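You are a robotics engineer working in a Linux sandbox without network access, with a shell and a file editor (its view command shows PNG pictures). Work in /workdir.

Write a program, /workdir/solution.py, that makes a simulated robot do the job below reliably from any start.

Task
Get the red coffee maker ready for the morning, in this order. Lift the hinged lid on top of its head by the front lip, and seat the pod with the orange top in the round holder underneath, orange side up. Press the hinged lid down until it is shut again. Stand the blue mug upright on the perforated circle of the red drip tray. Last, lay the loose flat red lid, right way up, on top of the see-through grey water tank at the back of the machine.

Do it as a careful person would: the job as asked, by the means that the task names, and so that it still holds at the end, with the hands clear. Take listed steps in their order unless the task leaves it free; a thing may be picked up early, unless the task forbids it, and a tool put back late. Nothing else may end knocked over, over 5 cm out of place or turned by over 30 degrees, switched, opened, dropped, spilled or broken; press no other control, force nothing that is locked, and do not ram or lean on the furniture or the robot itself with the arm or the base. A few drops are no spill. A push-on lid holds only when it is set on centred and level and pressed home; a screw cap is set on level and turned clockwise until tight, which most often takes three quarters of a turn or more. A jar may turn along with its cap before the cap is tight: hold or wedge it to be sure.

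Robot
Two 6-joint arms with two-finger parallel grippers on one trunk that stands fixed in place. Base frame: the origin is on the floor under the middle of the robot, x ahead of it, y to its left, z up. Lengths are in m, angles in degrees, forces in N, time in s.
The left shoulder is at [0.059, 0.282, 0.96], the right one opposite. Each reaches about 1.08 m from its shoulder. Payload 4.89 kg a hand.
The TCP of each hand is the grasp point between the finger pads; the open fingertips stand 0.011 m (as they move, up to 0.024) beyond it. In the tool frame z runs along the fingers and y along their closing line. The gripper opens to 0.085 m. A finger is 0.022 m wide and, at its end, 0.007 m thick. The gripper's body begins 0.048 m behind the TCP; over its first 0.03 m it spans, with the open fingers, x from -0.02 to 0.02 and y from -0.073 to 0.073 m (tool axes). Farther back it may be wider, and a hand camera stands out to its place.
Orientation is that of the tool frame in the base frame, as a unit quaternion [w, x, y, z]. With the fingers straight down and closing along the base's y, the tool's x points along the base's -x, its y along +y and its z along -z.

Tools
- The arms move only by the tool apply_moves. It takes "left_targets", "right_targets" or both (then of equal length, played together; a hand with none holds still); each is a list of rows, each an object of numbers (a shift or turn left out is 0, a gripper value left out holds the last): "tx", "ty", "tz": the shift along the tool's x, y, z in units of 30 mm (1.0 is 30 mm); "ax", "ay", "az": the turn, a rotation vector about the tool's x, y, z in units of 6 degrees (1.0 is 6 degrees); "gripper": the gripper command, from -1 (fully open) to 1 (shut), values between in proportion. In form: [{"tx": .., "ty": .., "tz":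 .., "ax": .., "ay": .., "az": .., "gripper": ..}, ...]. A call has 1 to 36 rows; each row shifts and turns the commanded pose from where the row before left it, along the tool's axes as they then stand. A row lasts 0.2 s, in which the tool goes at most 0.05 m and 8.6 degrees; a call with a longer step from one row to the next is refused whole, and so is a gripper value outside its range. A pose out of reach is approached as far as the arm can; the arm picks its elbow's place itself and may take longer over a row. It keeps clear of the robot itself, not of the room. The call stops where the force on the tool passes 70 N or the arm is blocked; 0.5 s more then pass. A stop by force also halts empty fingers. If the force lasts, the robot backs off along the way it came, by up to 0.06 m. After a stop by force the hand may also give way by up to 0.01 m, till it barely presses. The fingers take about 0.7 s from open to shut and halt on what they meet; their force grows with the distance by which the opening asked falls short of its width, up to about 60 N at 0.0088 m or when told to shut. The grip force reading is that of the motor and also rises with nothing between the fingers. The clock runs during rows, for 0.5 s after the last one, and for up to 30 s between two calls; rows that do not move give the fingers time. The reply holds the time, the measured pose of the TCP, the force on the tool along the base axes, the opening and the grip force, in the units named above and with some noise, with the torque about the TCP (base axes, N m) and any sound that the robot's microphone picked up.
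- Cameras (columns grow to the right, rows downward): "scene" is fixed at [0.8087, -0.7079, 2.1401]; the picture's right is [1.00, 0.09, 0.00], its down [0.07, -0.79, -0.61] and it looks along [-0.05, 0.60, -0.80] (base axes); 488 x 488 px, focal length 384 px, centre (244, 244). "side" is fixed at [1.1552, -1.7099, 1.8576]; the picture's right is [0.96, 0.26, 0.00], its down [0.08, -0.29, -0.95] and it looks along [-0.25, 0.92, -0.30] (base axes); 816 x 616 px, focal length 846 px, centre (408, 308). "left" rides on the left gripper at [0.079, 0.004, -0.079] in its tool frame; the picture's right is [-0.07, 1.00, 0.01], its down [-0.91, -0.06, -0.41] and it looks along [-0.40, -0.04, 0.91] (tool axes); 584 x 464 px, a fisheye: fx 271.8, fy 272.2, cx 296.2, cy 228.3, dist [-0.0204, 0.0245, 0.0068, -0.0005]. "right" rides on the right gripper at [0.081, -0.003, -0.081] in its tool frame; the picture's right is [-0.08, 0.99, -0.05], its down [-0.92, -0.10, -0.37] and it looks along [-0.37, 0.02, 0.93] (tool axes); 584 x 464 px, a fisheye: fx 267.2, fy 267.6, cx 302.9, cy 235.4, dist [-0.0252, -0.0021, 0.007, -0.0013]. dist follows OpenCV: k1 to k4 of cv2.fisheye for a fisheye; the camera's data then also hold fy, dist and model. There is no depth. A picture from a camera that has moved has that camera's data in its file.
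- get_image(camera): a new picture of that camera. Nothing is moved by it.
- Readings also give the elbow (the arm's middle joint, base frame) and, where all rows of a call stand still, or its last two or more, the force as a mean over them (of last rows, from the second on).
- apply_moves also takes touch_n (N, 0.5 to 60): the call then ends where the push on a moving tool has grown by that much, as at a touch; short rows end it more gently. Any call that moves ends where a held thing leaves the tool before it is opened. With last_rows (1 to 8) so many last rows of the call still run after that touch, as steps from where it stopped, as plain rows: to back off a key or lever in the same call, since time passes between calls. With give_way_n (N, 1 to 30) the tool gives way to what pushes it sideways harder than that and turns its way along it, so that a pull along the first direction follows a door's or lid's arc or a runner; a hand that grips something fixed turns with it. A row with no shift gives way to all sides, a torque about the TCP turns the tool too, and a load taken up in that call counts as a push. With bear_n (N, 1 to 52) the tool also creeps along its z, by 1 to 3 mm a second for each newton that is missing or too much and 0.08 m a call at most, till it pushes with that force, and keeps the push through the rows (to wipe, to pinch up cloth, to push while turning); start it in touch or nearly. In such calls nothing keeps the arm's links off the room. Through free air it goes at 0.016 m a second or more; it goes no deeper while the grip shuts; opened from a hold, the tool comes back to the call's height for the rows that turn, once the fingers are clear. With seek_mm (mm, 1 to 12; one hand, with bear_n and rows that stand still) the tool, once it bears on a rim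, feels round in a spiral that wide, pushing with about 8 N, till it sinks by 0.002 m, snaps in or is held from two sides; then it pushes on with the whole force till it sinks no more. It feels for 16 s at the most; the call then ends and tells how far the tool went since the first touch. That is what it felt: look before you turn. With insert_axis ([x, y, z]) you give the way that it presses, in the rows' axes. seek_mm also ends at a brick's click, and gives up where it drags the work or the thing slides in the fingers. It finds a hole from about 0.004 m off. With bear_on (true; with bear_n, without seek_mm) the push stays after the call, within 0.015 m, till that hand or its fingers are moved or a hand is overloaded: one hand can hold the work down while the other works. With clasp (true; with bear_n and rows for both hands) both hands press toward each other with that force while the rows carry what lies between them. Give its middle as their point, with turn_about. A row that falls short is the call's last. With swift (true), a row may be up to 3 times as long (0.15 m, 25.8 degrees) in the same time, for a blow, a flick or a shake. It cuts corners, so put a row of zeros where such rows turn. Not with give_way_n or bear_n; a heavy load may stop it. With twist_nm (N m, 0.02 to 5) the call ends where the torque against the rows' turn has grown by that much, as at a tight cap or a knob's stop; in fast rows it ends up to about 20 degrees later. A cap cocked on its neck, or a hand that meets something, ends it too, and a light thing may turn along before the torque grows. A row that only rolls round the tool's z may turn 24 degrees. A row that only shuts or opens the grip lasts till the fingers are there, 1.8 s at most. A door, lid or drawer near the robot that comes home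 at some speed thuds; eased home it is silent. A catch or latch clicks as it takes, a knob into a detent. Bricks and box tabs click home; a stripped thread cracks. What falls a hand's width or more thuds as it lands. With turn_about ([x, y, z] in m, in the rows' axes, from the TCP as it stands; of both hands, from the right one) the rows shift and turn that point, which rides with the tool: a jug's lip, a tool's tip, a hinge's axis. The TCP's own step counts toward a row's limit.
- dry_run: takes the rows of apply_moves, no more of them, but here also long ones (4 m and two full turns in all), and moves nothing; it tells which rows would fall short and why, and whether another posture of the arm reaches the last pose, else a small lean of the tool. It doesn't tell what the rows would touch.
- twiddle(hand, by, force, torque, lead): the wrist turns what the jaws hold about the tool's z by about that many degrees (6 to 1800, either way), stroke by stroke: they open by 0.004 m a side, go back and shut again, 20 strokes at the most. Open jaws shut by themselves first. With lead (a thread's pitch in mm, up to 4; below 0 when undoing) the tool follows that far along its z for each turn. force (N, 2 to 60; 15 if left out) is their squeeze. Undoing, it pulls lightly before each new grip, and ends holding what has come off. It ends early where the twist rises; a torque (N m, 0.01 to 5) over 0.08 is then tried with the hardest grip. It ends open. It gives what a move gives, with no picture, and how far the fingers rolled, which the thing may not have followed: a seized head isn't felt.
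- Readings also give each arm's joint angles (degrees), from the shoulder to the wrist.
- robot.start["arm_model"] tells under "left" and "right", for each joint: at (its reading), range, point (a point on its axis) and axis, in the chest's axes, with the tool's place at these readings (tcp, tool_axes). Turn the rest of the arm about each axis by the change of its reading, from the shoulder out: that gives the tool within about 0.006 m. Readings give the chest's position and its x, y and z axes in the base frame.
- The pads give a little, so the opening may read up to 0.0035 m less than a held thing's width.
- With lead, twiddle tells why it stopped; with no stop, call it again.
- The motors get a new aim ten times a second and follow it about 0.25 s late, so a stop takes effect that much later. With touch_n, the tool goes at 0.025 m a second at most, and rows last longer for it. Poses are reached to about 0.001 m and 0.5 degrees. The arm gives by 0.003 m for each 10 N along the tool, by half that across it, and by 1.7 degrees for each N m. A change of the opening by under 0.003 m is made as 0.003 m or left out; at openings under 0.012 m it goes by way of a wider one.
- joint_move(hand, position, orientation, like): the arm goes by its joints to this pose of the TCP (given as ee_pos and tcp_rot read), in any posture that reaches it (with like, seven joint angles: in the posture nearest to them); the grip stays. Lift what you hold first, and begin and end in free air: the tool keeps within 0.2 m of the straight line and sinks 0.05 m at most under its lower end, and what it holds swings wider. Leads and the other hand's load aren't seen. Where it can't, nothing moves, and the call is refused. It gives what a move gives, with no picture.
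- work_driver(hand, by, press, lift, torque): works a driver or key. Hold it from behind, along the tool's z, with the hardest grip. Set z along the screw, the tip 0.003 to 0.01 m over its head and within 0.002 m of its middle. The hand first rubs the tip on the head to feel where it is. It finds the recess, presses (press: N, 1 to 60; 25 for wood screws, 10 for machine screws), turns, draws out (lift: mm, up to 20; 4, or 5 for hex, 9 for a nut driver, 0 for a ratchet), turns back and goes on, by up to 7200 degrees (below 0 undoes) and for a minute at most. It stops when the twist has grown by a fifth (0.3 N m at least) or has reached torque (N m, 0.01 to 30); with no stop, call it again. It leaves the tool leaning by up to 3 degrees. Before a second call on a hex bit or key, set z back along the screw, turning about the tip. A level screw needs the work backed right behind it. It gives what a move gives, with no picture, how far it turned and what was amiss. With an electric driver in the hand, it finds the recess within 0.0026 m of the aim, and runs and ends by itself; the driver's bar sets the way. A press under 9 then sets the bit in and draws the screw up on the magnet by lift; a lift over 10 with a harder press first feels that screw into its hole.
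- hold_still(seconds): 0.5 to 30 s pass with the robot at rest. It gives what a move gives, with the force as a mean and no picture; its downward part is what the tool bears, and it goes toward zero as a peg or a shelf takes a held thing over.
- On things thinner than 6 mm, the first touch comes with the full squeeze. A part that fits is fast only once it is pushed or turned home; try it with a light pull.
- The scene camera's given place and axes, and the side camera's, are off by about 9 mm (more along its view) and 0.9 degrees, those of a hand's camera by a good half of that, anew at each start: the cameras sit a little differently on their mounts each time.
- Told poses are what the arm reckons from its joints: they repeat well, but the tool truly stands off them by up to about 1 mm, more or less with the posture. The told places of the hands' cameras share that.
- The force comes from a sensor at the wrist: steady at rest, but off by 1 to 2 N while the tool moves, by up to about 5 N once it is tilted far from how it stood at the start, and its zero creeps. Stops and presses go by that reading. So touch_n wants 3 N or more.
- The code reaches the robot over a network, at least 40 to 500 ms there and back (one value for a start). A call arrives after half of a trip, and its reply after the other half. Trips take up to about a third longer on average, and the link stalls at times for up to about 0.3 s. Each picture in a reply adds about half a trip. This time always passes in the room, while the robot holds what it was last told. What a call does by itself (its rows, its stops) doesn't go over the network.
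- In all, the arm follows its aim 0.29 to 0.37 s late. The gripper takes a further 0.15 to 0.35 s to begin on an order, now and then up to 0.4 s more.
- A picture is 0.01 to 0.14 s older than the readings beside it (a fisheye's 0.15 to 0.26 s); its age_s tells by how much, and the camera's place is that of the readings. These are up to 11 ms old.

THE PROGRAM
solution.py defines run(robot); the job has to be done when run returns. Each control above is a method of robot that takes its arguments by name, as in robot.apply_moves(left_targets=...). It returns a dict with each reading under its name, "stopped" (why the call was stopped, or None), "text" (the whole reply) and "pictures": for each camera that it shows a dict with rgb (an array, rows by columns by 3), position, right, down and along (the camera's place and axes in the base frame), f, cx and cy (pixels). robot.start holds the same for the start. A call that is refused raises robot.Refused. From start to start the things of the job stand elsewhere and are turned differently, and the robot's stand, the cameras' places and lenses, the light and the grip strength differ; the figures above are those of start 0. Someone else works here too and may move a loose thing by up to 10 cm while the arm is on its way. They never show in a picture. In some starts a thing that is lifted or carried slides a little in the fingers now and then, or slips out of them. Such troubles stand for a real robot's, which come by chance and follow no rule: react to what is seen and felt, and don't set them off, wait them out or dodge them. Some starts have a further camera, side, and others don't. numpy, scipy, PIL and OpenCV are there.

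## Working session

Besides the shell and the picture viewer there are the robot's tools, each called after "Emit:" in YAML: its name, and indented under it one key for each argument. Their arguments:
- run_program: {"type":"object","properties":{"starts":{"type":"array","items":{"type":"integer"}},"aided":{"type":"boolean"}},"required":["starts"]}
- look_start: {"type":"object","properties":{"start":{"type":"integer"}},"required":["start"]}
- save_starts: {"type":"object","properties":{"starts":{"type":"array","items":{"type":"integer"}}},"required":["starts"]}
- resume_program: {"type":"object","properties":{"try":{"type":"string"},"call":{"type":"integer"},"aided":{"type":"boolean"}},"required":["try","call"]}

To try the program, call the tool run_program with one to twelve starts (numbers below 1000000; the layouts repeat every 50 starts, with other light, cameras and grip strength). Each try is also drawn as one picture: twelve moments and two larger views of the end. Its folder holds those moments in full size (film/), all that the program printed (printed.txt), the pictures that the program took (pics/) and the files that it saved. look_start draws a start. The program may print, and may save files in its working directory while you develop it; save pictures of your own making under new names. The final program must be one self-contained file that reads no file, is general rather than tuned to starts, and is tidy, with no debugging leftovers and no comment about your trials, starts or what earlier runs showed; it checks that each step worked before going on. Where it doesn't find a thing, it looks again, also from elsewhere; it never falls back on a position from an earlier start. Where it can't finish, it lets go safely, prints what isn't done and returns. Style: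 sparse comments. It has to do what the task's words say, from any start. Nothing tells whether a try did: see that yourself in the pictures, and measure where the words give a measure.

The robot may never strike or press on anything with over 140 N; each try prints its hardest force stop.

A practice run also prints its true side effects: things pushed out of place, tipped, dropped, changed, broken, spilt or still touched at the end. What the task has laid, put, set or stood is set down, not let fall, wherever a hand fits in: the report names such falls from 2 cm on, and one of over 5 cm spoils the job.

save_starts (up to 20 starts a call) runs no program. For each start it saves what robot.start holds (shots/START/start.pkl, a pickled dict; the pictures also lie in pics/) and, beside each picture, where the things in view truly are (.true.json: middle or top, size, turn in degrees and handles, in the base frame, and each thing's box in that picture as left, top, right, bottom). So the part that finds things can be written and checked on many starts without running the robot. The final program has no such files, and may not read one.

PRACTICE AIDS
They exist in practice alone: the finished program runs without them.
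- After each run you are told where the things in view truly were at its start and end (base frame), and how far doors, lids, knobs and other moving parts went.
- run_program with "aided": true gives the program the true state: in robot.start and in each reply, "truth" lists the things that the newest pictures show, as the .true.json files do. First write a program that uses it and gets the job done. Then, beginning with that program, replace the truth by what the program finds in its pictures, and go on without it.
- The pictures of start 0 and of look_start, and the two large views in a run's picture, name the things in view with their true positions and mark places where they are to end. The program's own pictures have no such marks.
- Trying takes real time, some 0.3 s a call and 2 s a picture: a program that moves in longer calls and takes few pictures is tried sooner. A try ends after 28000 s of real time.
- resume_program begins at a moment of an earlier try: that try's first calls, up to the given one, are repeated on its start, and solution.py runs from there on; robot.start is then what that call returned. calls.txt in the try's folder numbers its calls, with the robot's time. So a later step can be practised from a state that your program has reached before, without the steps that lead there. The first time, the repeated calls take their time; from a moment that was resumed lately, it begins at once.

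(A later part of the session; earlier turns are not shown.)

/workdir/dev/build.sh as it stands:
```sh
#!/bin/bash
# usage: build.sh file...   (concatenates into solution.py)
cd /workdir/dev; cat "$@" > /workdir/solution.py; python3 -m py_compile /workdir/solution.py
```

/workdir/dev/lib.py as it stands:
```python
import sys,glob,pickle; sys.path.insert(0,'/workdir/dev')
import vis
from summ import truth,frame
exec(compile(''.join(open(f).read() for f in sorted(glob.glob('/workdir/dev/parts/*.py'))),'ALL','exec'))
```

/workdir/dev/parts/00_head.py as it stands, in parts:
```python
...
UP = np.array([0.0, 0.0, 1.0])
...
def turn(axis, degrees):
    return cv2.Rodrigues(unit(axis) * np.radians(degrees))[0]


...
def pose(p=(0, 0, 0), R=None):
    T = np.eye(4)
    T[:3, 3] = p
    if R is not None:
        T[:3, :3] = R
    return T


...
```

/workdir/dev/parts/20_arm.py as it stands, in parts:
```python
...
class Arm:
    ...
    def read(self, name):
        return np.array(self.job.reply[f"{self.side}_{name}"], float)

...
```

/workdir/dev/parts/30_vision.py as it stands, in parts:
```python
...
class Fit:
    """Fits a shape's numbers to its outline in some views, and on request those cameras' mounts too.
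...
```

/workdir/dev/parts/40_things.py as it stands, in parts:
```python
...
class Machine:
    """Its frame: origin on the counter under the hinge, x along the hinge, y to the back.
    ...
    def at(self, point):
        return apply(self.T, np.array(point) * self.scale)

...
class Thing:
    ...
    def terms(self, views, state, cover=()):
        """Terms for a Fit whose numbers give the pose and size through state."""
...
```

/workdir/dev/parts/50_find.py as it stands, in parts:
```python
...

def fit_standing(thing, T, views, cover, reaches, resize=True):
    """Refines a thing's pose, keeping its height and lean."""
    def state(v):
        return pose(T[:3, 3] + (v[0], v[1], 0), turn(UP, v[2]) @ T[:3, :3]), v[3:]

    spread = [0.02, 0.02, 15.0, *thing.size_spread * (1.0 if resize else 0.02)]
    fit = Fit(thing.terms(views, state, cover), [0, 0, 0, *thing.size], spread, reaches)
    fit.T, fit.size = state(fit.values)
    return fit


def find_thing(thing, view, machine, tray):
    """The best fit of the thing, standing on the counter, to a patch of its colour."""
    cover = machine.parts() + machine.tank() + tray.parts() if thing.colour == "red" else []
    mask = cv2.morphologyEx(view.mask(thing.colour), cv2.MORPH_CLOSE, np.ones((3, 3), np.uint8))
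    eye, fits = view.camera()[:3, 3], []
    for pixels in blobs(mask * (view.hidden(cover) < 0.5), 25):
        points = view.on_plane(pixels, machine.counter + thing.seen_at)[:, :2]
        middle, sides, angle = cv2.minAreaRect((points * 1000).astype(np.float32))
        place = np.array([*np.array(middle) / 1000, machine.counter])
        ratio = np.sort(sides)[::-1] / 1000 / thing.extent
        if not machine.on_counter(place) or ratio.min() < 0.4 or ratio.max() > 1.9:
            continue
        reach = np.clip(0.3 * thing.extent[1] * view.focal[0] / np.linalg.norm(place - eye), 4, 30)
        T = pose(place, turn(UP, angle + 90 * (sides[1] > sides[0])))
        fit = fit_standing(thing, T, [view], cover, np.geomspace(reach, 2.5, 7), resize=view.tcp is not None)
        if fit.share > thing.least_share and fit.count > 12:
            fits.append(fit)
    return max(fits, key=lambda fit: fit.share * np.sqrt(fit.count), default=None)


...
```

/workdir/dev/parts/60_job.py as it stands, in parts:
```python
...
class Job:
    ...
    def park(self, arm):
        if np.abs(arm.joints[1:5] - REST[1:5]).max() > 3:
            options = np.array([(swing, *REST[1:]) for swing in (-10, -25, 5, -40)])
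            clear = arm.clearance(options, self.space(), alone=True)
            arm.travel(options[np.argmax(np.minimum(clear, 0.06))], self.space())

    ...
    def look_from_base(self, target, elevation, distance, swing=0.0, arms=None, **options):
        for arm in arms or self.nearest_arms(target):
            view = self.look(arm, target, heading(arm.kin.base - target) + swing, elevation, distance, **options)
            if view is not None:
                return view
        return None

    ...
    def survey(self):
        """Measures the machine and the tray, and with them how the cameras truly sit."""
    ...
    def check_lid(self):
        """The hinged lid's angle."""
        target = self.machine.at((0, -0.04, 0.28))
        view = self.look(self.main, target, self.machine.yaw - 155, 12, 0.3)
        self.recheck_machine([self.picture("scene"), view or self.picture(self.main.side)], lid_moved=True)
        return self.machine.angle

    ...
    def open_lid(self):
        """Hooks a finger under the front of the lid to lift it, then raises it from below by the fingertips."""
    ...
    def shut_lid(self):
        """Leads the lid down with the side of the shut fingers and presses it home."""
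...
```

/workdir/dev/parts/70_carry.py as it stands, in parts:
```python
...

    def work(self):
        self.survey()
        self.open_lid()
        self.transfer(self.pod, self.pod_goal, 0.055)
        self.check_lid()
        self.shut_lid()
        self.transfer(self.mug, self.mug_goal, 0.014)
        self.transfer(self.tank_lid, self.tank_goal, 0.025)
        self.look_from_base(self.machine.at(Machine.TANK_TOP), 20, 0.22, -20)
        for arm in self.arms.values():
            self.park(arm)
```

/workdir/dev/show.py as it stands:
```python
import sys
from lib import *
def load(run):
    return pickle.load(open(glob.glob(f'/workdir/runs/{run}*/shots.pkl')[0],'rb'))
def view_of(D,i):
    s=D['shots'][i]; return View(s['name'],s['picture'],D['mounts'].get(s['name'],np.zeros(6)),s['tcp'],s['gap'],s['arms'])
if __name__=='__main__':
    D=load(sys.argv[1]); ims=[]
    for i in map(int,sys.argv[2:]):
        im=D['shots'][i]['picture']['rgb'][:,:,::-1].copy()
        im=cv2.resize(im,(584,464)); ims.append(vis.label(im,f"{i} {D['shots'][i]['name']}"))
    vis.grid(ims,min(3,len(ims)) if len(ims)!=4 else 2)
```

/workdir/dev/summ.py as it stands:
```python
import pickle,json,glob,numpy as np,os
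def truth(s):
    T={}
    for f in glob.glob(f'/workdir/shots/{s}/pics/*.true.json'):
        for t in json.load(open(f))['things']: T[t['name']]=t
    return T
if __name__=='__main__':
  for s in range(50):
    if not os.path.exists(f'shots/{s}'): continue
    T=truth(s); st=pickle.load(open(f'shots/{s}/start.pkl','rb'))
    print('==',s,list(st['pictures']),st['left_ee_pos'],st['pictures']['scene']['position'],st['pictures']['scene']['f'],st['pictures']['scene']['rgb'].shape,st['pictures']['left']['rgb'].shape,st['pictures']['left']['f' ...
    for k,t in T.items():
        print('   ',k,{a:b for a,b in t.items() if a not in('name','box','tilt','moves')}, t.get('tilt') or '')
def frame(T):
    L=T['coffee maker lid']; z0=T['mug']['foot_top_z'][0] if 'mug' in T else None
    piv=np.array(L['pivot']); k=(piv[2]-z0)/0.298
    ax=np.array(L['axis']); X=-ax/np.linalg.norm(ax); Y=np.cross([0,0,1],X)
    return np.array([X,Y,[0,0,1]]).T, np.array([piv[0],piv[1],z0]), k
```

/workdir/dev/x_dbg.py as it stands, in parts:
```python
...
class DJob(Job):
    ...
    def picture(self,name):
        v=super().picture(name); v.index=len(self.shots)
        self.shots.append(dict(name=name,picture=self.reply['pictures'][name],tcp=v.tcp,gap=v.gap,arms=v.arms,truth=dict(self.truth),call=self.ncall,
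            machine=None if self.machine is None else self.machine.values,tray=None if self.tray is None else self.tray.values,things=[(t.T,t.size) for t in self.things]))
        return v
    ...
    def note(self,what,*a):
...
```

View /workdir/dev/m1.png

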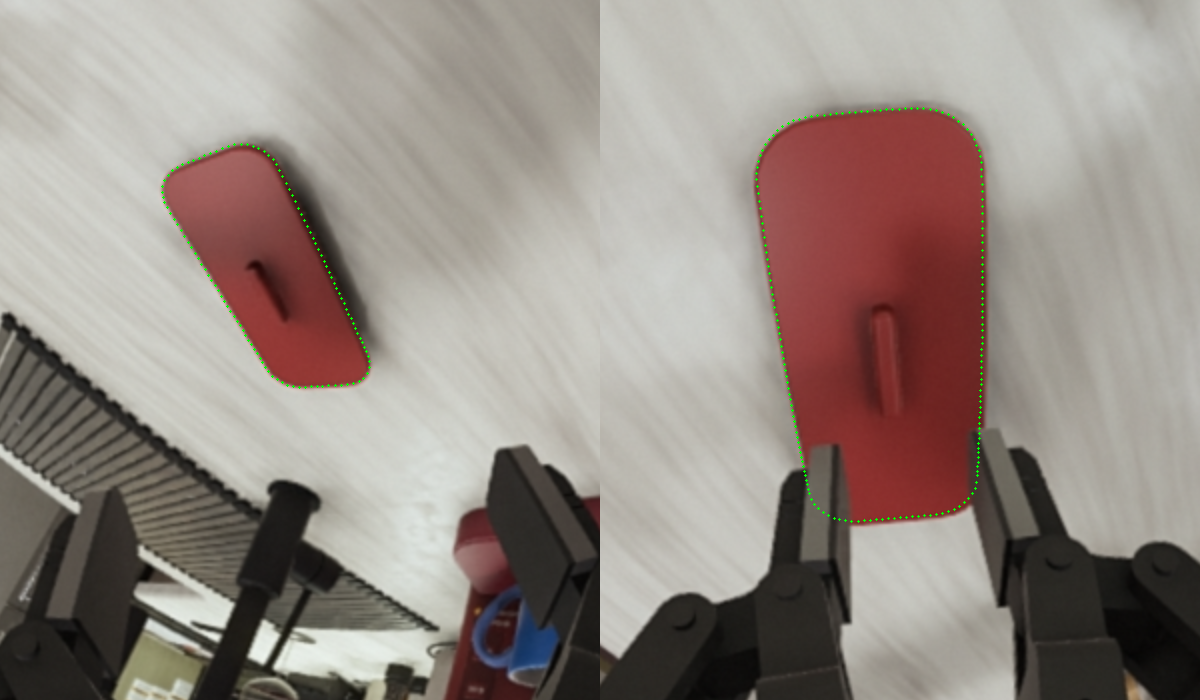

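```bash
cd /workdir/dev; python3 - <<'E'
import re
p='parts/50_find.py'; s=open(p).read()
old=s[s.index('def fit_standing'):s.index('def find_thing')]
new='''def fit_standing(thing, T, views, cover, reaches, resize=True):
    """Refines a thing's place and turn. The height may give a little in the fit, but is then kept."""
    def state(v):
        return pose(T[:3, 3] + v[:3], turn(UP, v[3]) @ T[:3, :3]), v[4:]

    spread = [0.02, 0.02, 0.0005, 15.0, *thing.size_spread * (1.0 if resize else 0.02)]
    fit = Fit(thing.terms(views, state, cover), [0, 0, 0, 0, *thing.size], spread, reaches)
    fit.T, fit.size = state(fit.values)
    fit.T[2, 3] = T[2, 3]
    return fit


'''
open(p,'w').write(s.replace(old,new))
E
./build.sh parts/*.py x_dbg.py; python3 - <<'E'
import sys; sys.path.insert(0,'/workdir/dev')
from summ import *
np.set_printoptions(precision=4,suppress=True)
t=truth(13); 
for k,v in t.items(): print(k,{a:b for a,b in v.items() if a not in ('box','name')})
E
```

```text
coffee maker lid {'centre': [0.846, 0.225, 1.206], 'handles': [[0.819, 0.166, 1.236]], 'moves': 'turns', 'axis': [-0.91, 0.41, 0.0], 'pivot': [0.869, 0.278, 1.184], 'now': -0.0, 'shut_open': [0.0, 80.0]}
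mild coffee pod {'centre': [0.729, -0.071, 0.914], 'size': [0.048, 0.048, 0.045], 'yaw': -84.0, 'tilt': 0, 'foot_top_z': [0.891, 0.937]}
mug {'centre': [0.657, -0.492, 0.938], 'size': [0.119, 0.08, 0.092], 'yaw': -13.0, 'tilt': 0, 'foot_top_z': [0.891, 0.984], 'handles': [[0.711, -0.504, 0.945]]}
drip tray {'top': [0.828, 0.177, 0.925], 'size': [0.123, 0.103], 'yaw': -12.0}
water tank lid {'centre': [0.868, -0.141, 0.903], 'size': [0.163, 0.072, 0.023], 'yaw': 68.0, 'tilt': 0, 'foot_top_z': [0.891, 0.914]}
coffee maker water tank {'centre': [0.929, 0.361, 1.053], 'size': [0.159, 0.07, 0.21], 'yaw': -24.0, 'tilt': 0, 'foot_top_z': [0.948, 1.158]}
```

Emit:
run_program:
  starts: [13]
  aided: true

```text
start 13: the program ran to its end; ended at 297 s after 118 calls; force stops 0; side effects: none; picture: runs/007_start13/film.png
truly, at the start (base frame, m): coffee maker lid middle [0.846, 0.225, 1.206], turned to -0.0 degrees (shut 0.0, open 80.0); mild coffee pod middle [0.729, -0.071, 0.914], turned -84.0 degrees; mug middle [0.657, -0.492, 0.938], turned -13.0 degrees; drip tray top [0.828, 0.177, 0.925], turned -12.0 degrees; water tank lid middle [0.868, -0.141, 0.903], turned 68.0 degrees; coffee maker water tank middle [0.929, 0.361, 1.053], turned -24.0 degrees
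truly, at the end (base frame, m): coffee maker lid middle [0.846, 0.225, 1.207], turned to 0.3 degrees (shut 0.0, open 80.0); mild coffee pod middle [0.837, 0.21, 1.166], turned -64.0 degrees; pod holder top [0.839, 0.209, 1.144], turned -24.0 degrees; mug middle [0.85, 0.179, 0.972], turned -9.0 degrees; drip tray top [0.828, 0.177, 0.925], turned -12.0 degrees; water tank lid middle [0.93, 0.36, 1.163], turned 156.0 degrees; coffee maker water tank middle [0.929, 0.361, 1.053], turned -24.0 degrees
truly, parts that move: coffee maker lid turns from 0 (shut) to 80 (open) degrees: -0 at the start, -0 to 75.6 on the way, 0.3 at the end; eight ounce brew button slides from 0 (shut) to 2 (open) mm: -0 at the start, -0 to -0 on the way, -0 at the end; six ounce brew button slides from 0 (shut) to 2 (open) mm: -0 at the start, -0 to -0 on the way, -0 at the end; coffee maker power button slides from 0 (shut) to 2 (open) mm: -0 at the start, -0 to -0 on the way, -0 at the end; tap spout turns from 0 (shut) to -60 (open) degrees: 0 at the start, 0 to 0 on the way, 0 at the end; tap lever turns from 0 (shut) to 55 (open) degrees: 0 at the start, 0 to 0 on the way, 0 at the end; drying rack link turns from 0 (shut) to 85 (open) degrees: -0 at the start, -0 to -0 on the way, -0 at the end; drying rack link turns from 0 (shut) to 85 (open) degrees: -0 at the start, -0 to -0 on the way, -0 at the end
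```

```bash
cd /workdir/dev; tail -n 24 ../runs/007_start13/log.txt | cut -c1-260; python3 show.py 007_start13 33 34 35 36 37 38 2>&1 | tail -1
```

```text
[74 p25 195s] hold fit 0.47/128 [-0.0022 0.0016 -0.001 1.0556 4.4371 -1.8586] 0.0103 27.7 [-4.6 -3.8 1.9] mug err [-1.  -1.7  2.6] yaw -4.7 lean 5.0/0 size [0.5 3.1]
[75 p25 202s] carried None
[76 p26 202s] hold fit 0.34/91 [ 0.0011 -0.0004 -0.0018 -0.1812 0.6431 -2.0682] 0.008 27.5 [-5.1 -5. 2.2] mug err [-3.3 -5.1  4.8] yaw -1.4 lean 1.6/3 size [0.5 3.1]
[78 p26 206s] lowered TOUCH [-5. -4.4 2.8] [-0.0002 -0.0003 0.0079] mug err [-3.5 -5.   4.7] yaw -0.9 lean 0.1/4 size [0.5 3.1]
[83 p28 214s] located fit 1.00/113 tank lid err [ 0.8  1.  -1.5] yaw 0.9 lean 0.0/0
[83 p28 214s] plan tank lid 0.2864 right True 0.0 False
[85 p29 222s] hover fit 0.72/103 [0.0033 1.2617]
[85 p29 222s] pick tank lid err [-2.5  0.7 -1.5] yaw -0.3 lean 0.0/0
[87 p29 227s] down None [0. 0.2 0.5] [0.0004 0.3622]
[88 p29 229s] gripped 0.008 27.5 [-0.8 0.4 1.6]
[90 p30 231s] hold fit 0.99/163 [-0.0002 -0.0004 -0.0031 0.6632 0.2696 0.3244] 0.008 27.4 [ 0.2 0.6 -1.4] tank lid err [-1.3 -0.3  2.3] yaw -0.2 lean 0.6/0
[91 p30 234s] carried None
[92 p31 234s] hold fit 1.00/166 [ 0.0001 0.0001 0.0001 -0.1158 -0.0468 -0.1922] 0.008 28.3 [-0.1 0.2 -1. ] tank lid err [-0.2  0.2  3.3] yaw 0.1 lean 0.4/1
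[95 p31 242s] lowered TOUCH [-0.3 0.1 0.6] [0.0001 0.0006 0.004 ] tank lid err [-0.2 -0.4  2.5] yaw 0.8 lean 0.5/0
[100 p33 249s] located fit 1.00/120 tank lid err [-0.4 -0.8 -1.5] yaw -0.2 lean 0.0/0
[100 p33 249s] plan tank lid 1.355 left False 34.0 True
[103 p34 259s] hover fit 0.86/110 [0.0023 0.6536]
[103 p34 259s] pick tank lid err [-0.2  1.5 -1.5] yaw -0.9 lean 0.0/0
[105 p34 265s] down None [-1.5 0.9 -1.2] [0.0007 0.1279]
[106 p34 267s] gripped 0.0084 27.4 [-1.5 0.4 -0.7]
[108 p35 269s] hold fit 1.00/136 [ 0.0008 0.0006 -0.0033 -0.455 0.8001 -0.79 ] 0.0084 27.2 [-1.1 0.4 -2.4] tank lid err [-1.1  3.1  2.2] yaw 0.5 lean 1.1/0
[109 p35 277s] carried None
[110 p36 277s] hold fit 0.69/92 [-0.0018 0. 0.0026 0.0293 0.0832 0.4083] 0.008 27.6 [-1.9 0.9 -0.9] tank lid err [-2.4  1.8  2. ] yaw -0.5 lean 0.1/1
[113 p36 284s] lowered TOUCH [-1.3 1.1 0.8] [-0.0007 0. 0.003 ] tank lid err [-2.1  1.4  2.1] yaw 0.1 lean 0.4/0
IndexError: list index out of range
```

View /workdir/runs/007_start13/film.png

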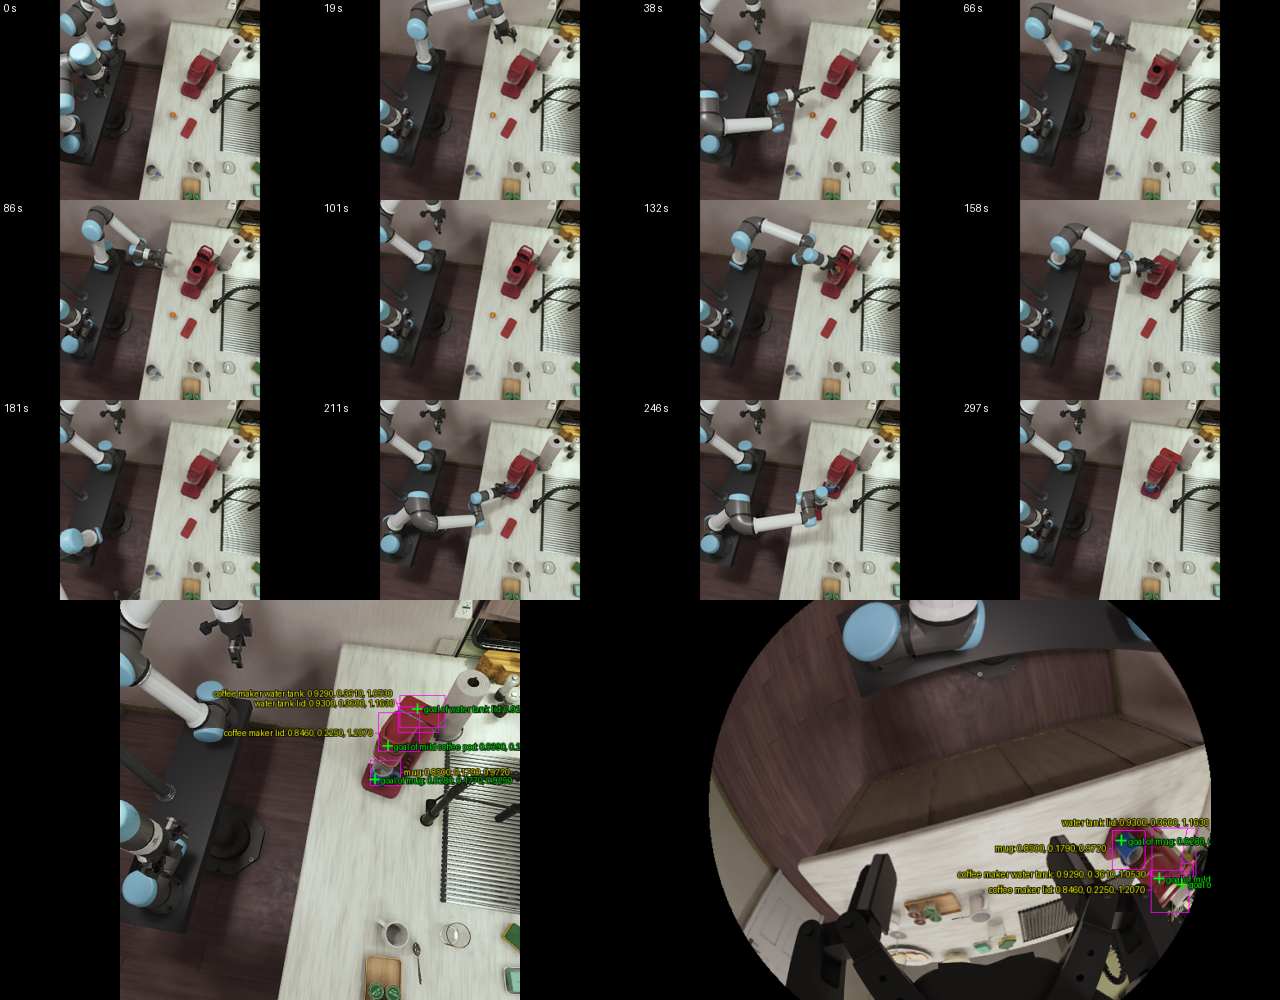

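```bash
cd /workdir/dev; python3 - <<'E'
p='parts/70_carry.py'; s=open(p).read()
old=s[s.index('    def work(self):'):]
new='''    def insist(self, step, *arguments):
        for left in (3, 2, 1, 0):
            try:
                return step(*arguments)
            except Trouble as trouble:
                self.note("TROUBLE", str(trouble))
                if not left:
                    raise

    def work(self):
        self.survey()
        self.open_lid()
        arm = self.insist(self.transfer, self.pod, self.pod_goal, 0.055)
        self.picture(arm.side)
        self.check_lid()
        self.shut_lid()
        arm = self.insist(self.transfer, self.mug, self.mug_goal, 0.014)
        self.picture(arm.side)
        arm = self.insist(self.transfer, self.tank_lid, self.tank_goal, 0.025)
        self.picture(arm.side)
        self.look_from_base(self.machine.at(Machine.TANK_TOP), 20, 0.22, -20)
        for arm in self.arms.values():
            self.park(arm)
'''
open(p,'w').write(s.replace(old,new))
E
./build.sh parts/*.py x_dbg.py
```

```text
(no output)
```

Emit:
run_program:
  starts: [0,1,2,3,4,5,12,21]
  aided: true

```text
start 0: the program ran to its end; ended at 145 s after 58 calls; force stops 0; side effects: none; picture: runs/008_start0/film.png
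truly, at the start (base frame, m): coffee maker lid middle [0.873, 0.19, 1.343], turned to -0.0 degrees (shut 0.0, open 80.0); mild coffee pod middle [0.841, -0.068, 1.046], turned -44.0 degrees; mug middle [0.644, -0.504, 1.076], turned -8.0 degrees; drip tray top [0.848, 0.155, 1.062], turned -33.0 degrees; water tank lid middle [0.878, -0.203, 1.034], turned -44.0 degrees; coffee maker water tank middle [0.966, 0.319, 1.187], turned 153.0 degrees; pod coffee maker middle [0.923, 0.239, 1.171], turned -28.0 degrees; coffee maker drip tray middle [0.864, 0.142, 1.043], turned -33.0 degrees
truly, at the end (base frame, m): coffee maker lid middle [0.877, 0.2, 1.343], turned to -0.0 degrees (shut 0.0, open 80.0); mild coffee pod middle [0.841, -0.068, 1.046], turned -44.0 degrees; mug middle [0.644, -0.504, 1.076], turned -8.0 degrees; drip tray top [0.848, 0.155, 1.062], turned -33.0 degrees; water tank lid middle [0.878, -0.203, 1.034], turned -44.0 degrees; coffee maker water tank middle [0.972, 0.328, 1.187], turned 151.0 degrees; pod coffee maker middle [0.927, 0.249, 1.171], turned -28.0 degrees; eight ounce brew button middle [0.957, 0.185, 1.186], slid to -0.0 (shut 0.0, open 0.002); six ounce brew button middle [0.957, 0.185, 1.152], slid to -0.0 (shut 0.0, open 0.002); coffee maker power button middle [0.957, 0.185, 1.115], slid to -0.0 (shut 0.0, open 0.002); coffee maker drip tray middle [0.864, 0.142, 1.043], turned -33.0 degrees
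truly, parts that move: coffee maker lid turns from 0 (shut) to 80 (open) degrees: -0 at the start, -0 to -0 on the way, -0 at the end; eight ounce brew button slides from 0 (shut) to 2 (open) mm: -0 at the start, -0 to -0 on the way, -0 at the end; six ounce brew button slides from 0 (shut) to 2 (open) mm: -0 at the start, -0 to -0 on the way, -0 at the end; coffee maker power button slides from 0 (shut) to 2 (open) mm: -0 at the start, -0 to -0 on the way, -0 at the end; tap lever turns from 0 (shut) to 55 (open) degrees: 0 at the start, 0 to 0 on the way, 0 at the end; tap spout turns from 0 (shut) to -60 (open) degrees: 0 at the start, 0 to 0 on the way, 0 at the end
Traceback (most recent call last):
  File "solution.py", line 1565, in run
    job.work()
    ~~~~~~~~^^
  File "solution.py", line 1496, in work
    self.open_lid()
    ~~~~~~~~~~~~~^^
  File "solution.py", line 1266, in open_lid
    raise Trouble("the hinged lid does not open")
<run_path>.Trouble: the hinged lid does not open

start 1: the program ran to its end; ended at 162 s after 58 calls; force stops 0; side effects: none; picture: runs/008_start1/film.png
truly, at the start (base frame, m): coffee maker lid middle [0.8, 0.362, 1.223], turned to -0.0 degrees (shut 0.0, open 80.0); mild coffee pod middle [0.698, 0.029, 0.928], turned -19.0 degrees; pod holder top [0.794, 0.346, 1.16], turned -19.0 degrees; mug middle [0.713, -0.389, 0.952], turned -152.0 degrees; drip tray top [0.786, 0.32, 0.939], turned -14.0 degrees; water tank lid middle [0.88, -0.013, 0.916], turned -114.0 degrees; coffee maker water tank middle [0.873, 0.506, 1.068], turned 161.0 degrees
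truly, at the end (base frame, m): coffee maker lid middle [0.81, 0.406, 1.223], turned to -0.0 degrees (shut 0.0, open 80.0); mild coffee pod middle [0.698, 0.029, 0.928], turned -19.0 degrees; pod holder top [0.803, 0.391, 1.16], turned -23.0 degrees; mug middle [0.713, -0.389, 0.952], turned -152.0 degrees; drip tray top [0.786, 0.32, 0.939], turned -14.0 degrees; water tank lid middle [0.88, -0.013, 0.916], turned -114.0 degrees; coffee maker water tank middle [0.896, 0.552, 1.068], turned 155.0 degrees; pod coffee maker middle [0.855, 0.459, 1.052], turned -23.0 degrees; eight ounce brew button middle [0.89, 0.4, 1.066], slid to -0.0 (shut 0.0, open 0.002); six ounce brew button middle [0.89, 0.4, 1.033], slid to -0.0 (shut 0.0, open 0.002); coffee maker power button middle [0.89, 0.4, 0.996], slid to -0.0 (shut 0.0, open 0.002); coffee maker drip tray middle [0.806, 0.313, 0.922], turned -14.0 degrees
truly, parts that move: coffee maker lid turns from 0 (shut) to 80 (open) degrees: -0 at the start, -0 to -0 on the way, -0 at the end; eight ounce brew button slides from 0 (shut) to 2 (open) mm: -0 at the start, -0 to -0 on the way, -0 at the end; six ounce brew button slides from 0 (shut) to 2 (open) mm: -0 at the start, -0 to -0 on the way, -0 at the end; coffee maker power button slides from 0 (shut) to 2 (open) mm: -0 at the start, -0 to -0 on the way, -0 at the end; tap lever turns from 0 (shut) to 55 (open) degrees: 0 at the start, 0 to 0 on the way, 0 at the end; tap spout turns from 0 (shut) to -60 (open) degrees: 0 at the start, 0 to 0 on the way, 0 at the end
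Traceback (most recent call last):
  File "solution.py", line 1565, in run
    job.work()
    ~~~~~~~~^^
  File "solution.py", line 1496, in work
    self.open_lid()
    ~~~~~~~~~~~~~^^
  File "solution.py", line 1266, in open_lid
    raise Trouble("the hinged lid does not open")
<run_path>.Trouble: the hinged lid does not open

start 2: the program ran to its end; ended at 159 s after 58 calls; force stops 0; side effects: none; picture: runs/008_start2/film.png
truly, at the start (base frame, m): coffee maker lid middle [0.813, 0.37, 1.11], turned to -0.0 degrees (shut 0.0, open 80.0); mild coffee pod middle [0.715, 0.119, 0.838], turned -123.0 degrees; pod holder top [0.808, 0.355, 1.052], turned -19.0 degrees; mug middle [0.778, -0.162, 0.86], turned -70.0 degrees; drip tray top [0.797, 0.34, 0.848], turned -31.0 degrees; water tank lid middle [0.853, 0.061, 0.828], turned 180.0 degrees; coffee maker water tank middle [0.879, 0.504, 0.967], turned 161.0 degrees
truly, at the end (base frame, m): coffee maker lid middle [0.815, 0.395, 1.11], turned to -0.0 degrees (shut 0.0, open 80.0); mild coffee pod middle [0.715, 0.119, 0.838], turned -123.0 degrees; pod holder top [0.809, 0.38, 1.052], turned -22.0 degrees; mug middle [0.778, -0.162, 0.86], turned -70.0 degrees; drip tray top [0.797, 0.34, 0.848], turned -31.0 degrees; water tank lid middle [0.853, 0.061, 0.828], turned 180.0 degrees; coffee maker water tank middle [0.887, 0.52, 0.967], turned 158.0 degrees; pod coffee maker middle [0.856, 0.444, 0.953], turned -22.0 degrees; eight ounce brew button middle [0.889, 0.389, 0.966], slid to -0.0 (shut 0.0, open 0.002); six ounce brew button middle [0.889, 0.389, 0.936], slid to -0.0 (shut 0.0, open 0.002); coffee maker power button middle [0.889, 0.389, 0.901], slid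 to -0.0 (shut 0.0, open 0.002); coffee maker drip tray middle [0.813, 0.328, 0.833], turned -31.0 degrees
truly, parts that move: coffee maker lid turns from 0 (shut) to 80 (open) degrees: -0 at the start, -0 to 0.1 on the way, -0 at the end; eight ounce brew button slides from 0 (shut) to 2 (open) mm: -0 at the start, -0 to -0 on the way, -0 at the end; six ounce brew button slides from 0 (shut) to 2 (open) mm: -0 at the start, -0 to -0 on the way, -0 at the end; coffee maker power button slides from 0 (shut) to 2 (open) mm: -0 at the start, -0 to -0 on the way, -0 at the end; tap lever turns from 0 (shut) to 55 (open) degrees: 0 at the start, 0 to 0 on the way, 0 at the end; tap spout turns from 0 (shut) to -60 (open) degrees: 0 at the start, 0 to 0 on the way, 0 at the end
Traceback (most recent call last):
  File "solution.py", line 1565, in run
    job.work()
    ~~~~~~~~^^
  File "solution.py", line 1496, in work
    self.open_lid()
    ~~~~~~~~~~~~~^^
  File "solution.py", line 1266, in open_lid
    raise Trouble("the hinged lid does not open")
<run_path>.Trouble: the hinged lid does not open

start 3: the program ran to its end; ended at 42 s after 15 calls; force stops 0; side effects: brewer was pushed out of place; brewer lid is still touched; brewer hangs over the edge; picture: runs/008_start3/film.png
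truly, at the start (base frame, m): coffee maker lid middle [0.865, 0.152, 1.221], turned to -0.0 degrees (shut 0.0, open 80.0); mild coffee pod middle [0.772, -0.064, 0.944], turned -103.0 degrees; pod holder top [0.857, 0.138, 1.162], turned -31.0 degrees; mug middle [0.606, -0.477, 0.97], turned 37.0 degrees; drip tray top [0.843, 0.116, 0.957], turned -28.0 degrees; water tank lid middle [0.864, -0.128, 0.933], turned 71.0 degrees; coffee maker water tank middle [0.96, 0.27, 1.075], turned 149.0 degrees
truly, at the end (base frame, m): coffee maker lid middle [0.816, -0.008, 1.168], turned to -0.0 degrees (shut 0.0, open 80.0); mild coffee pod middle [0.772, -0.064, 0.944], turned -103.0 degrees; pod holder top [0.821, 0.007, 1.109], turned -18.0 degrees; mug middle [0.604, -0.479, 0.97], turned 37.0 degrees; drip tray top [0.835, 0.093, 0.957], turned -18.0 degrees; water tank lid middle [0.864, -0.128, 0.933], turned 71.0 degrees; coffee maker water tank middle [0.896, 0.175, 1.115], turned 162.0 degrees; eight ounce brew button middle [0.914, 0.058, 1.053], slid to -0.0 (shut 0.0, open 0.002); six ounce brew button middle [0.918, 0.073, 1.026], slid to -0.0 (shut 0.0, open 0.002); pod coffee maker middle [0.877, 0.113, 1.06], turned -18.0 degrees; coffee maker power button middle [0.924, 0.089, 0.995], slid to -0.0 (shut 0.0, open 0.002); coffee maker drip tray middle [0.853, 0.084, 0.94], turned -18.0 degrees; tap lever middle [1.039, 0.005, 0.979], turned to 0.0 degrees (shut 0.0, open 55.0); tap spout middle [1.128, -0.056, 1.239], turned to 0.0 degrees (shut 0.0, open -60.0); mug middle [0.876, -0.448, 0.968], turned 144.0 degrees; coffee maker cord middle [0.971, 0.316, 1.023]
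truly, parts that move: coffee maker lid turns from 0 (shut) to 80 (open) degrees: -0 at the start, -0 to -0 on the way, -0 at the end; eight ounce brew button slides from 0 (shut) to 2 (open) mm: -0 at the start, -0 to -0 on the way, -0 at the end; six ounce brew button slides from 0 (shut) to 2 (open) mm: -0 at the start, -0 to -0 on the way, -0 at the end; coffee maker power button slides from 0 (shut) to 2 (open) mm: -0 at the start, -0 to -0 on the way, -0 at the end; tap spout turns from 0 (shut) to -60 (open) degrees: 0 at the start, 0 to 0 on the way, 0 at the end; tap lever turns from 0 (shut) to 55 (open) degrees: 0 at the start, 0 to 0 on the way, 0 at the end
Traceback (most recent call last):
  File "solution.py", line 1565, in run
    job.work()
    ~~~~~~~~^^
  File "solution.py", line 1495, in work
    self.survey()
    ~~~~~~~~~~~^^
  File "solution.py", line 1134, in survey
    raise Trouble("the pictures don't fit the coffee maker's shape")
<run_path>.Trouble: the pictures don't fit the coffee maker's shape

start 4: the program ran to its end; ended at 396 s after 158 calls; force stops 0; side effects: none; picture: runs/008_start4/film.png
truly, at the start (base frame, m): coffee maker lid middle [0.447, 0.767, 1.39], turned to -0.0 degrees (shut 0.0, open 80.0); mild coffee pod middle [0.537, 0.496, 1.083], turned 16.0 degrees; mug middle [0.632, 0.336, 1.114], turned -100.0 degrees; drip tray top [0.463, 0.72, 1.099], turned 24.0 degrees; water tank lid middle [0.733, 0.502, 1.071], turned -123.0 degrees; coffee maker water tank middle [0.421, 0.934, 1.229], turned -163.0 degrees; pod coffee maker middle [0.449, 0.84, 1.212], turned 16.0 degrees; coffee maker drip tray middle [0.484, 0.726, 1.08], turned 24.0 degrees; eight ounce brew button middle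 [0.516, 0.815, 1.228], slid to -0.0 (shut 0.0, open 0.002); six ounce brew button middle [0.516, 0.815, 1.193], slid to -0.0 (shut 0.0, open 0.002); coffee maker power button middle [0.516, 0.815, 1.154], slid to -0.0 (shut 0.0, open 0.002); coffee maker plug middle [0.431, 1.017, 1.081], turned -52.0 degrees; coffee maker cord middle [0.44, 1.009, 1.069]; paper towel roll middle [0.357, 1.157, 1.23], turned 84.0 degrees
truly, at the end (base frame, m): coffee maker lid middle [0.445, 0.771, 1.391], turned to 0.3 degrees (shut 0.0, open 80.0); mild coffee pod middle [0.452, 0.753, 1.348], turned 28.0 degrees; pod holder top [0.45, 0.754, 1.325], turned 16.0 degrees; mug middle [0.476, 0.711, 1.155], turned -37.0 degrees; drip tray top [0.463, 0.72, 1.099], turned 24.0 degrees; water tank lid middle [0.738, 0.415, 1.071], turned -89.0 degrees; coffee maker water tank middle [0.42, 0.937, 1.229], turned -164.0 degrees; mug middle [0.948, 0.328, 1.111], turned -168.0 degrees; tap lever middle [0.697, 0.801, 1.122], turned to 0.0 degrees (shut 0.0, open 55.0); tumbler middle [1.14, 0.497, 1.114], turned 30.0 degrees; coffee maker drip tray middle [0.484, 0.727, 1.08], turned 24.0 degrees
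truly, parts that move: coffee maker lid turns from 0 (shut) to 80 (open) degrees: -0 at the start, -0 to 76.6 on the way, 0.3 at the end; eight ounce brew button slides from 0 (shut) to 2 (open) mm: -0 at the start, -0 to -0 on the way, -0 at the end; six ounce brew button slides from 0 (shut) to 2 (open) mm: -0 at the start, -0 to -0 on the way, -0 at the end; coffee maker power button slides from 0 (shut) to 2 (open) mm: -0 at the start, -0 to -0 on the way, -0 at the end; tap lever turns from 0 (shut) to 55 (open) degrees: 0 at the start, 0 to 0 on the way, 0 at the end; tap spout turns from 0 (shut) to -60 (open) degrees: 0 at the start, 0 to 0 on the way, 0 at the end; drying rack link turns from 0 (shut) to 85 (open) degrees: -0 at the start, -0 to -0 on the way, -0 at the end; drying rack link turns from 0 (shut) to 85 (open) degrees: -0 at the start, -0 to -0 on the way, -0 at the end
Traceback (most recent call last):
  File "solution.py", line 1565, in run
    job.work()
    ~~~~~~~~^^
  File "solution.py", line 1503, in work
    arm = self.insist(self.transfer, self.tank_lid, self.tank_goal, 0.025)
  File "solution.py", line 1488, in insist
    return step(*arguments)
  File "solution.py", line 1461, in transfer
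    raise Trouble(f"there is no free way for the {thing.name}")
<run_path>.Trouble: there is no free way for the tank lid

start 5: the program ran to its end; ended at 164 s after 58 calls; force stops 0; side effects: brewer was pushed out of place; brewer plug was pushed out of place; picture: runs/008_start5/film.png
truly, at the start (base frame, m): coffee maker lid middle [0.888, 0.088, 1.213], turned to -0.0 degrees (shut 0.0, open 80.0); mild coffee pod middle [0.724, -0.184, 0.942], turned 180.0 degrees; pod holder top [0.88, 0.074, 1.155], turned -32.0 degrees; mug middle [0.657, -0.291, 0.969], turned -142.0 degrees; drip tray top [0.86, 0.056, 0.956], turned -23.0 degrees; water tank lid middle [0.861, -0.241, 0.931], turned -4.0 degrees; coffee maker water tank middle [0.982, 0.202, 1.071], turned 148.0 degrees
truly, at the end (base frame, m): coffee maker lid middle [0.918, 0.143, 1.213], turned to -0.0 degrees (shut 0.0, open 80.0); mild coffee pod middle [0.724, -0.184, 0.942], turned 180.0 degrees; mug middle [0.657, -0.291, 0.969], turned -142.0 degrees; drip tray top [0.86, 0.056, 0.956], turned -23.0 degrees; water tank lid middle [0.861, -0.241, 0.931], turned -4.0 degrees; coffee maker water tank middle [1.02, 0.251, 1.071], turned 144.0 degrees; pod coffee maker middle [0.969, 0.181, 1.056], turned -35.0 degrees; eight ounce brew button middle [0.989, 0.121, 1.069], slid to -0.0 (shut 0.0, open 0.002); six ounce brew button middle [0.989, 0.121, 1.039], slid to -0.0 (shut 0.0, open 0.002); coffee maker power button middle [0.989, 0.121, 1.005], slid to -0.0 (shut 0.0, open 0.002); coffee maker drip tray middle [0.876, 0.047, 0.939], turned -23.0 degrees
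truly, parts that move: coffee maker lid turns from 0 (shut) to 80 (open) degrees: -0 at the start, -0 to -0 on the way, -0 at the end; eight ounce brew button slides from 0 (shut) to 2 (open) mm: -0 at the start, -0 to -0 on the way, -0 at the end; six ounce brew button slides from 0 (shut) to 2 (open) mm: -0 at the start, -0 to -0 on the way, -0 at the end; coffee maker power button slides from 0 (shut) to 2 (open) mm: -0 at the start, -0 to -0 on the way, -0 at the end; tap lever turns from 0 (shut) to 55 (open) degrees: 0 at the start, 0 to 0 on the way, 0 at the end; tap spout turns from 0 (shut) to -60 (open) degrees: 0 at the start, 0 to 0 on the way, 0 at the end
Traceback (most recent call last):
  File "solution.py", line 1565, in run
    job.work()
    ~~~~~~~~^^
  File "solution.py", line 1496, in work
    self.open_lid()
    ~~~~~~~~~~~~~^^
  File "solution.py", line 1266, in open_lid
    raise Trouble("the hinged lid does not open")
<run_path>.Trouble: the hinged lid does not open

start 12: the program ran to its end; ended at 199 s after 93 calls; force stops 0; side effects: none; picture: runs/008_start12/film.png
truly, at the start (base frame, m): coffee maker lid middle [0.755, -0.405, 1.331], turned to -0.0 degrees (shut 0.0, open 80.0); mild coffee pod middle [0.517, -0.451, 1.037], turned -134.0 degrees; pod holder top [0.739, -0.411, 1.269], turned -68.0 degrees; mug middle [0.272, -0.825, 1.068], turned 33.0 degrees; drip tray top [0.707, -0.416, 1.053], turned -58.0 degrees; water tank lid middle [0.537, -0.64, 1.026], turned 110.0 degrees; coffee maker water tank middle [0.911, -0.365, 1.177], turned 112.0 degrees; mug middle [0.382, -0.921, 1.064], turned 107.0 degrees; decaf coffee pod middle [0.227, -1.049, 1.043], turned -11.0 degrees; pod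 tray middle [0.245, -1.072, 1.025], turned -51.0 degrees; dark coffee pod middle [0.189, -1.092, 1.043], turned -43.0 degrees; decaf coffee pod middle [0.264, -1.095, 1.043], turned 109.0 degrees; dark coffee pod middle [0.232, -1.132, 1.043], turned 77.0 degrees
truly, at the end (base frame, m): coffee maker lid middle [0.758, -0.402, 1.331], turned to 0.3 degrees (shut 0.0, open 80.0); mild coffee pod middle [0.74, -0.406, 1.291], turned -158.0 degrees; mug middle [0.694, -0.405, 1.107], turned 153.0 degrees; drip tray top [0.707, -0.416, 1.053], turned -58.0 degrees; water tank lid middle [0.537, -0.64, 1.026], turned 110.0 degrees; coffee maker water tank middle [0.914, -0.364, 1.177], turned 111.0 degrees; coffee maker drip tray middle [0.715, -0.435, 1.034], turned -58.0 degrees; eight ounce brew button middle [0.808, -0.464, 1.175], slid to -0.0 (shut 0.0, open 0.002); six ounce brew button middle [0.808, -0.464, 1.142], slid to -0.0 (shut 0.0, open 0.002); coffee maker power button middle [0.808, -0.464, 1.105], slid to -0.0 (shut 0.0, open 0.002); tap lever middle [0.809, -0.639, 1.074], turned to 0.0 degrees (shut 0.0, open 55.0); pod coffee maker middle [0.827, -0.398, 1.161], turned -69.0 degrees; mug middle [0.382, -0.921, 1.064], turned 107.0 degrees; tap spout middle [0.846, -0.748, 1.35], turned to 0.0 degrees (shut 0.0, open -60.0)
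truly, parts that move: coffee maker lid turns from 0 (shut) to 80 (open) degrees: -0 at the start, -0 to 76.1 on the way, 0.3 at the end; eight ounce brew button slides from 0 (shut) to 2 (open) mm: -0 at the start, -0 to -0 on the way, -0 at the end; six ounce brew button slides from 0 (shut) to 2 (open) mm: -0 at the start, -0 to -0 on the way, -0 at the end; coffee maker power button slides from 0 (shut) to 2 (open) mm: -0 at the start, -0 to -0 on the way, -0 at the end; tap spout turns from 0 (shut) to -60 (open) degrees: 0 at the start, 0 to 0 on the way, 0 at the end; tap lever turns from 0 (shut) to 55 (open) degrees: 0 at the start, 0 to 0 on the way, 0 at the end
Traceback (most recent call last):
  File "solution.py", line 1565, in run
    job.work()
    ~~~~~~~~^^
  File "solution.py", line 1503, in work
    arm = self.insist(self.transfer, self.tank_lid, self.tank_goal, 0.025)
  File "solution.py", line 1488, in insist
    return step(*arguments)
  File "solution.py", line 1452, in transfer
    raise Trouble(f"no grasp takes the {thing.name} to its place")
<run_path>.Trouble: no grasp takes the tank lid to its place

start 21: the program ran to its end; ended at 149 s after 58 calls; force stops 0; side effects: none; picture: runs/008_start21/film.png
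truly, at the start (base frame, m): coffee maker lid middle [0.795, 0.251, 1.361], turned to -0.0 degrees (shut 0.0, open 80.0); mild coffee pod middle [0.694, -0.062, 1.054], turned -128.0 degrees; mug middle [0.578, -0.273, 1.085], turned 83.0 degrees; drip tray top [0.776, 0.197, 1.07], turned -8.0 degrees; water tank lid middle [0.849, -0.085, 1.042], turned -32.0 degrees; coffee maker water tank middle [0.88, 0.395, 1.2], turned 157.0 degrees; pod coffee maker middle [0.842, 0.306, 1.183], turned -23.0 degrees; coffee maker drip tray middle [0.797, 0.191, 1.05], turned -8.0 degrees; eight ounce brew button middle [0.878, 0.244, 1.198], slid to -0.0 (shut 0.0, open 0.002); six ounce brew button middle [0.878, 0.244, 1.164], slid to -0.0 (shut 0.0, open 0.002); coffee maker power button middle [0.878, 0.244, 1.125], slid to -0.0 (shut 0.0, open 0.002); mug middle [0.901, -0.404, 1.083], turned 152.0 degrees
truly, at the end (base frame, m): coffee maker lid middle [0.787, 0.259, 1.361], turned to -0.0 degrees (shut 0.0, open 80.0); mild coffee pod middle [0.694, -0.062, 1.054], turned -128.0 degrees; pod holder top [0.779, 0.243, 1.295], turned -26.0 degrees; mug middle [0.578, -0.273, 1.085], turned 83.0 degrees; drip tray top [0.776, 0.197, 1.07], turned -8.0 degrees; water tank lid middle [0.849, -0.085, 1.042], turned -32.0 degrees; coffee maker water tank middle [0.878, 0.396, 1.2], turned 153.0 degrees; pod coffee maker middle [0.837, 0.311, 1.183], turned -26.0 degrees; eight ounce brew button middle [0.869, 0.247, 1.198], slid to -0.0 (shut 0.0, open 0.002); six ounce brew button middle [0.869, 0.247, 1.164], slid to -0.0 (shut 0.0, open 0.002); coffee maker power button middle [0.869, 0.247, 1.125], slid to -0.0 (shut 0.0, open 0.002); coffee maker drip tray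 middle [0.797, 0.191, 1.05], turned -8.0 degrees
truly, parts that move: coffee maker lid turns from 0 (shut) to 80 (open) degrees: -0 at the start, -0 to 0.1 on the way, -0 at the end; eight ounce brew button slides from 0 (shut) to 2 (open) mm: -0 at the start, -0 to -0 on the way, -0 at the end; six ounce brew button slides from 0 (shut) to 2 (open) mm: -0 at the start, -0 to -0 on the way, -0 at the end; coffee maker power button slides from 0 (shut) to 2 (open) mm: -0 at the start, -0 to -0 on the way, -0 at the end; tap lever turns from 0 (shut) to 55 (open) degrees: 0 at the start, 0 to 0 on the way, 0 at the end; tap spout turns from 0 (shut) to -60 (open) degrees: 0 at the start, 0 to 0 on the way, 0 at the end
Traceback (most recent call last):
  File "solution.py", line 1565, in run
    job.work()
    ~~~~~~~~^^
  File "solution.py", line 1496, in work
    self.open_lid()
    ~~~~~~~~~~~~~^^
  File "solution.py", line 1266, in open_lid
    raise Trouble("the hinged lid does not open")
<run_path>.Trouble: the hinged lid does not open
```

```bash
cd /workdir/runs; for s in 0 1 2 3 5 21; do echo == $s; head -n 9 008_start$s/log.txt | cut -c1-200; done
```

```text
== 0
[15 p6 34s] survey fit 0.60/954 angle 0.6 /-0.0 err [-1.2 -0.7  1.7] yaw -0.0 z0 0.5 circle [-1.8 -0.3 -0.2]
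[16 p6 40s] sweep [ 30. -90. 43.5942 80. 0.0433 0.0531]
[18 p6 48s] in None [ 0. -6.4 1.4]
[19 p6 50s] swept TOUCH [-0.5 -9.4 -0.7]
[23 p8 55s] recheck fit 0.59/214 angle -0.9 /-0.0 err [-2.2 -0.3  1.7] yaw 0.0
[23 p8 55s] sweep [ 30. -90. 42.1131 80. 0.0433 0.0505]
[25 p8 61s] in None [-1. -6.9 1.3]
[26 p8 67s] swept None [-0.1 -5.5 1.1]
[30 p10 73s] recheck fit 0.47/177 angle -0.6 /-0.0 err [-2.9 -2.1  1.7] yaw 0.1
== 1
[16 p6 43s] survey fit 0.64/877 angle 0.3 /-0.0 err [-0.3 -0.  -1.3] yaw 0.3 z0 5.0 circle [0.8 1.5 3.5]
[17 p6 49s] sweep [ 70. -90. 43.3363 80. 0.0609 0.0675]
[19 p6 58s] in None [ 0.6 0.5 -0.9]
[20 p6 60s] swept TOUCH [-0.8 -4. -1.3]
[24 p8 66s] recheck fit 0.51/177 angle 1.6 /-0.0 err [ 0.  -0.4 -1.3] yaw 0.4
[24 p8 66s] sweep [ 70. -90. 44.6098 80. 0.0609 0.0697]
[26 p8 74s] in TOUCH [ 0.6 0.2 -1.5]
[26 p8 74s] swept TOUCH [ 0.6 0.2 -1.5]
[30 p10 80s] recheck fit 0.49/171 angle 1.6 /-0.0 err [ 0.2 -0.8 -1.3] yaw 0.4
== 2
[15 p6 35s] survey fit 0.69/871 angle 0.1 /-0.0 err [ 0.3 -0.  -0.5] yaw -0.1 z0 1.5 circle [ 1.2 -0.   0.9]
[16 p6 41s] sweep [ 70. -90. 43.1103 80. 0.0608 0.0647]
[18 p6 50s] in None [ 0.6 -0.3 -0.6]
[19 p6 52s] swept TOUCH [-1.9 -6.7 -3.1]
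[23 p8 58s] recheck fit 0.66/231 angle 0.6 /-0.0 err [ 0.5  0.2 -0.5] yaw -0.0
[23 p8 58s] sweep [ 70. -90. 43.5524 80. 0.0608 0.0654]
[25 p8 65s] in None [ 0.9 0.2 -0.4]
[26 p8 71s] swept None [-0.1 0.2 -0.3]
[30 p10 78s] recheck fit 0.68/239 angle 0.8 /-0.0 err [ 0.4 -1.5 -0.5] yaw 1.2
== 3
[15 p6 41s] survey fit 0.17/240 angle 1.5 /-0.0 err [112.5 169.5   6.7] yaw -15.2 z0 -16.5 circle [ 16.   21.1 -12.1]
[15 p6 41s] CRASH <run_path>.Trouble: the pictures don't fit the coffee maker's shape
== 5
[15 p6 38s] survey fit 0.67/816 angle 0.5 /-0.0 err [ 0.5  0.2 -1.6] yaw 0.3 z0 1.0 circle [ 1.1  1.9 -0.1]
[16 p6 45s] sweep [ 50. -90. 43.4685 80. 0.0539 0.0592]
[18 p6 54s] in None [ 0. 2.7 -1.7]
[19 p6 56s] swept TOUCH [-2.3 0.9 -5. ]
[23 p8 62s] recheck fit 0.58/183 angle 1.5 /-0.0 err [ 0.8  0.  -1.6] yaw 0.3
[23 p8 62s] sweep [ 50. -90. 44.506 80. 0.0539 0.0609]
[25 p8 70s] in None [ 0.3 2.9 -2.4]
[26 p8 75s] swept None [ 0.4 1.8 -1. ]
[30 p10 82s] recheck fit 0.61/195 angle 1.4 /-0.0 err [ 0.7 -0.4 -1.6] yaw 0.2
== 21
[15 p6 34s] survey fit 0.63/951 angle 0.5 /-0.0 err [-2.4 -0.2  3.3] yaw 0.2 z0 0.6 circle [-2.9 -0.4  0.5]
[16 p6 40s] sweep [ 40. -90. 43.5428 80. 0.0481 0.0599]
[18 p6 49s] in None [ 0.7 0. -0.7]
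[19 p6 50s] swept TOUCH [-0.1 -4.8 -6.4]
[23 p8 56s] recheck fit 0.55/209 angle -1.0 /-0.0 err [-1.2  0.6  3.3] yaw -0.1
[23 p8 56s] sweep [ 40. -90. 42.0043 80. 0.0481 0.057 ]
[25 p8 62s] in None [ 0.5 0.4 -1.3]
[26 p8 68s] swept None [ 0.7 0.2 -1.2]
[30 p10 74s] recheck fit 0.59/236 angle -0.9 /-0.0 err [-1.7  0.9  3.3] yaw 0.0
```

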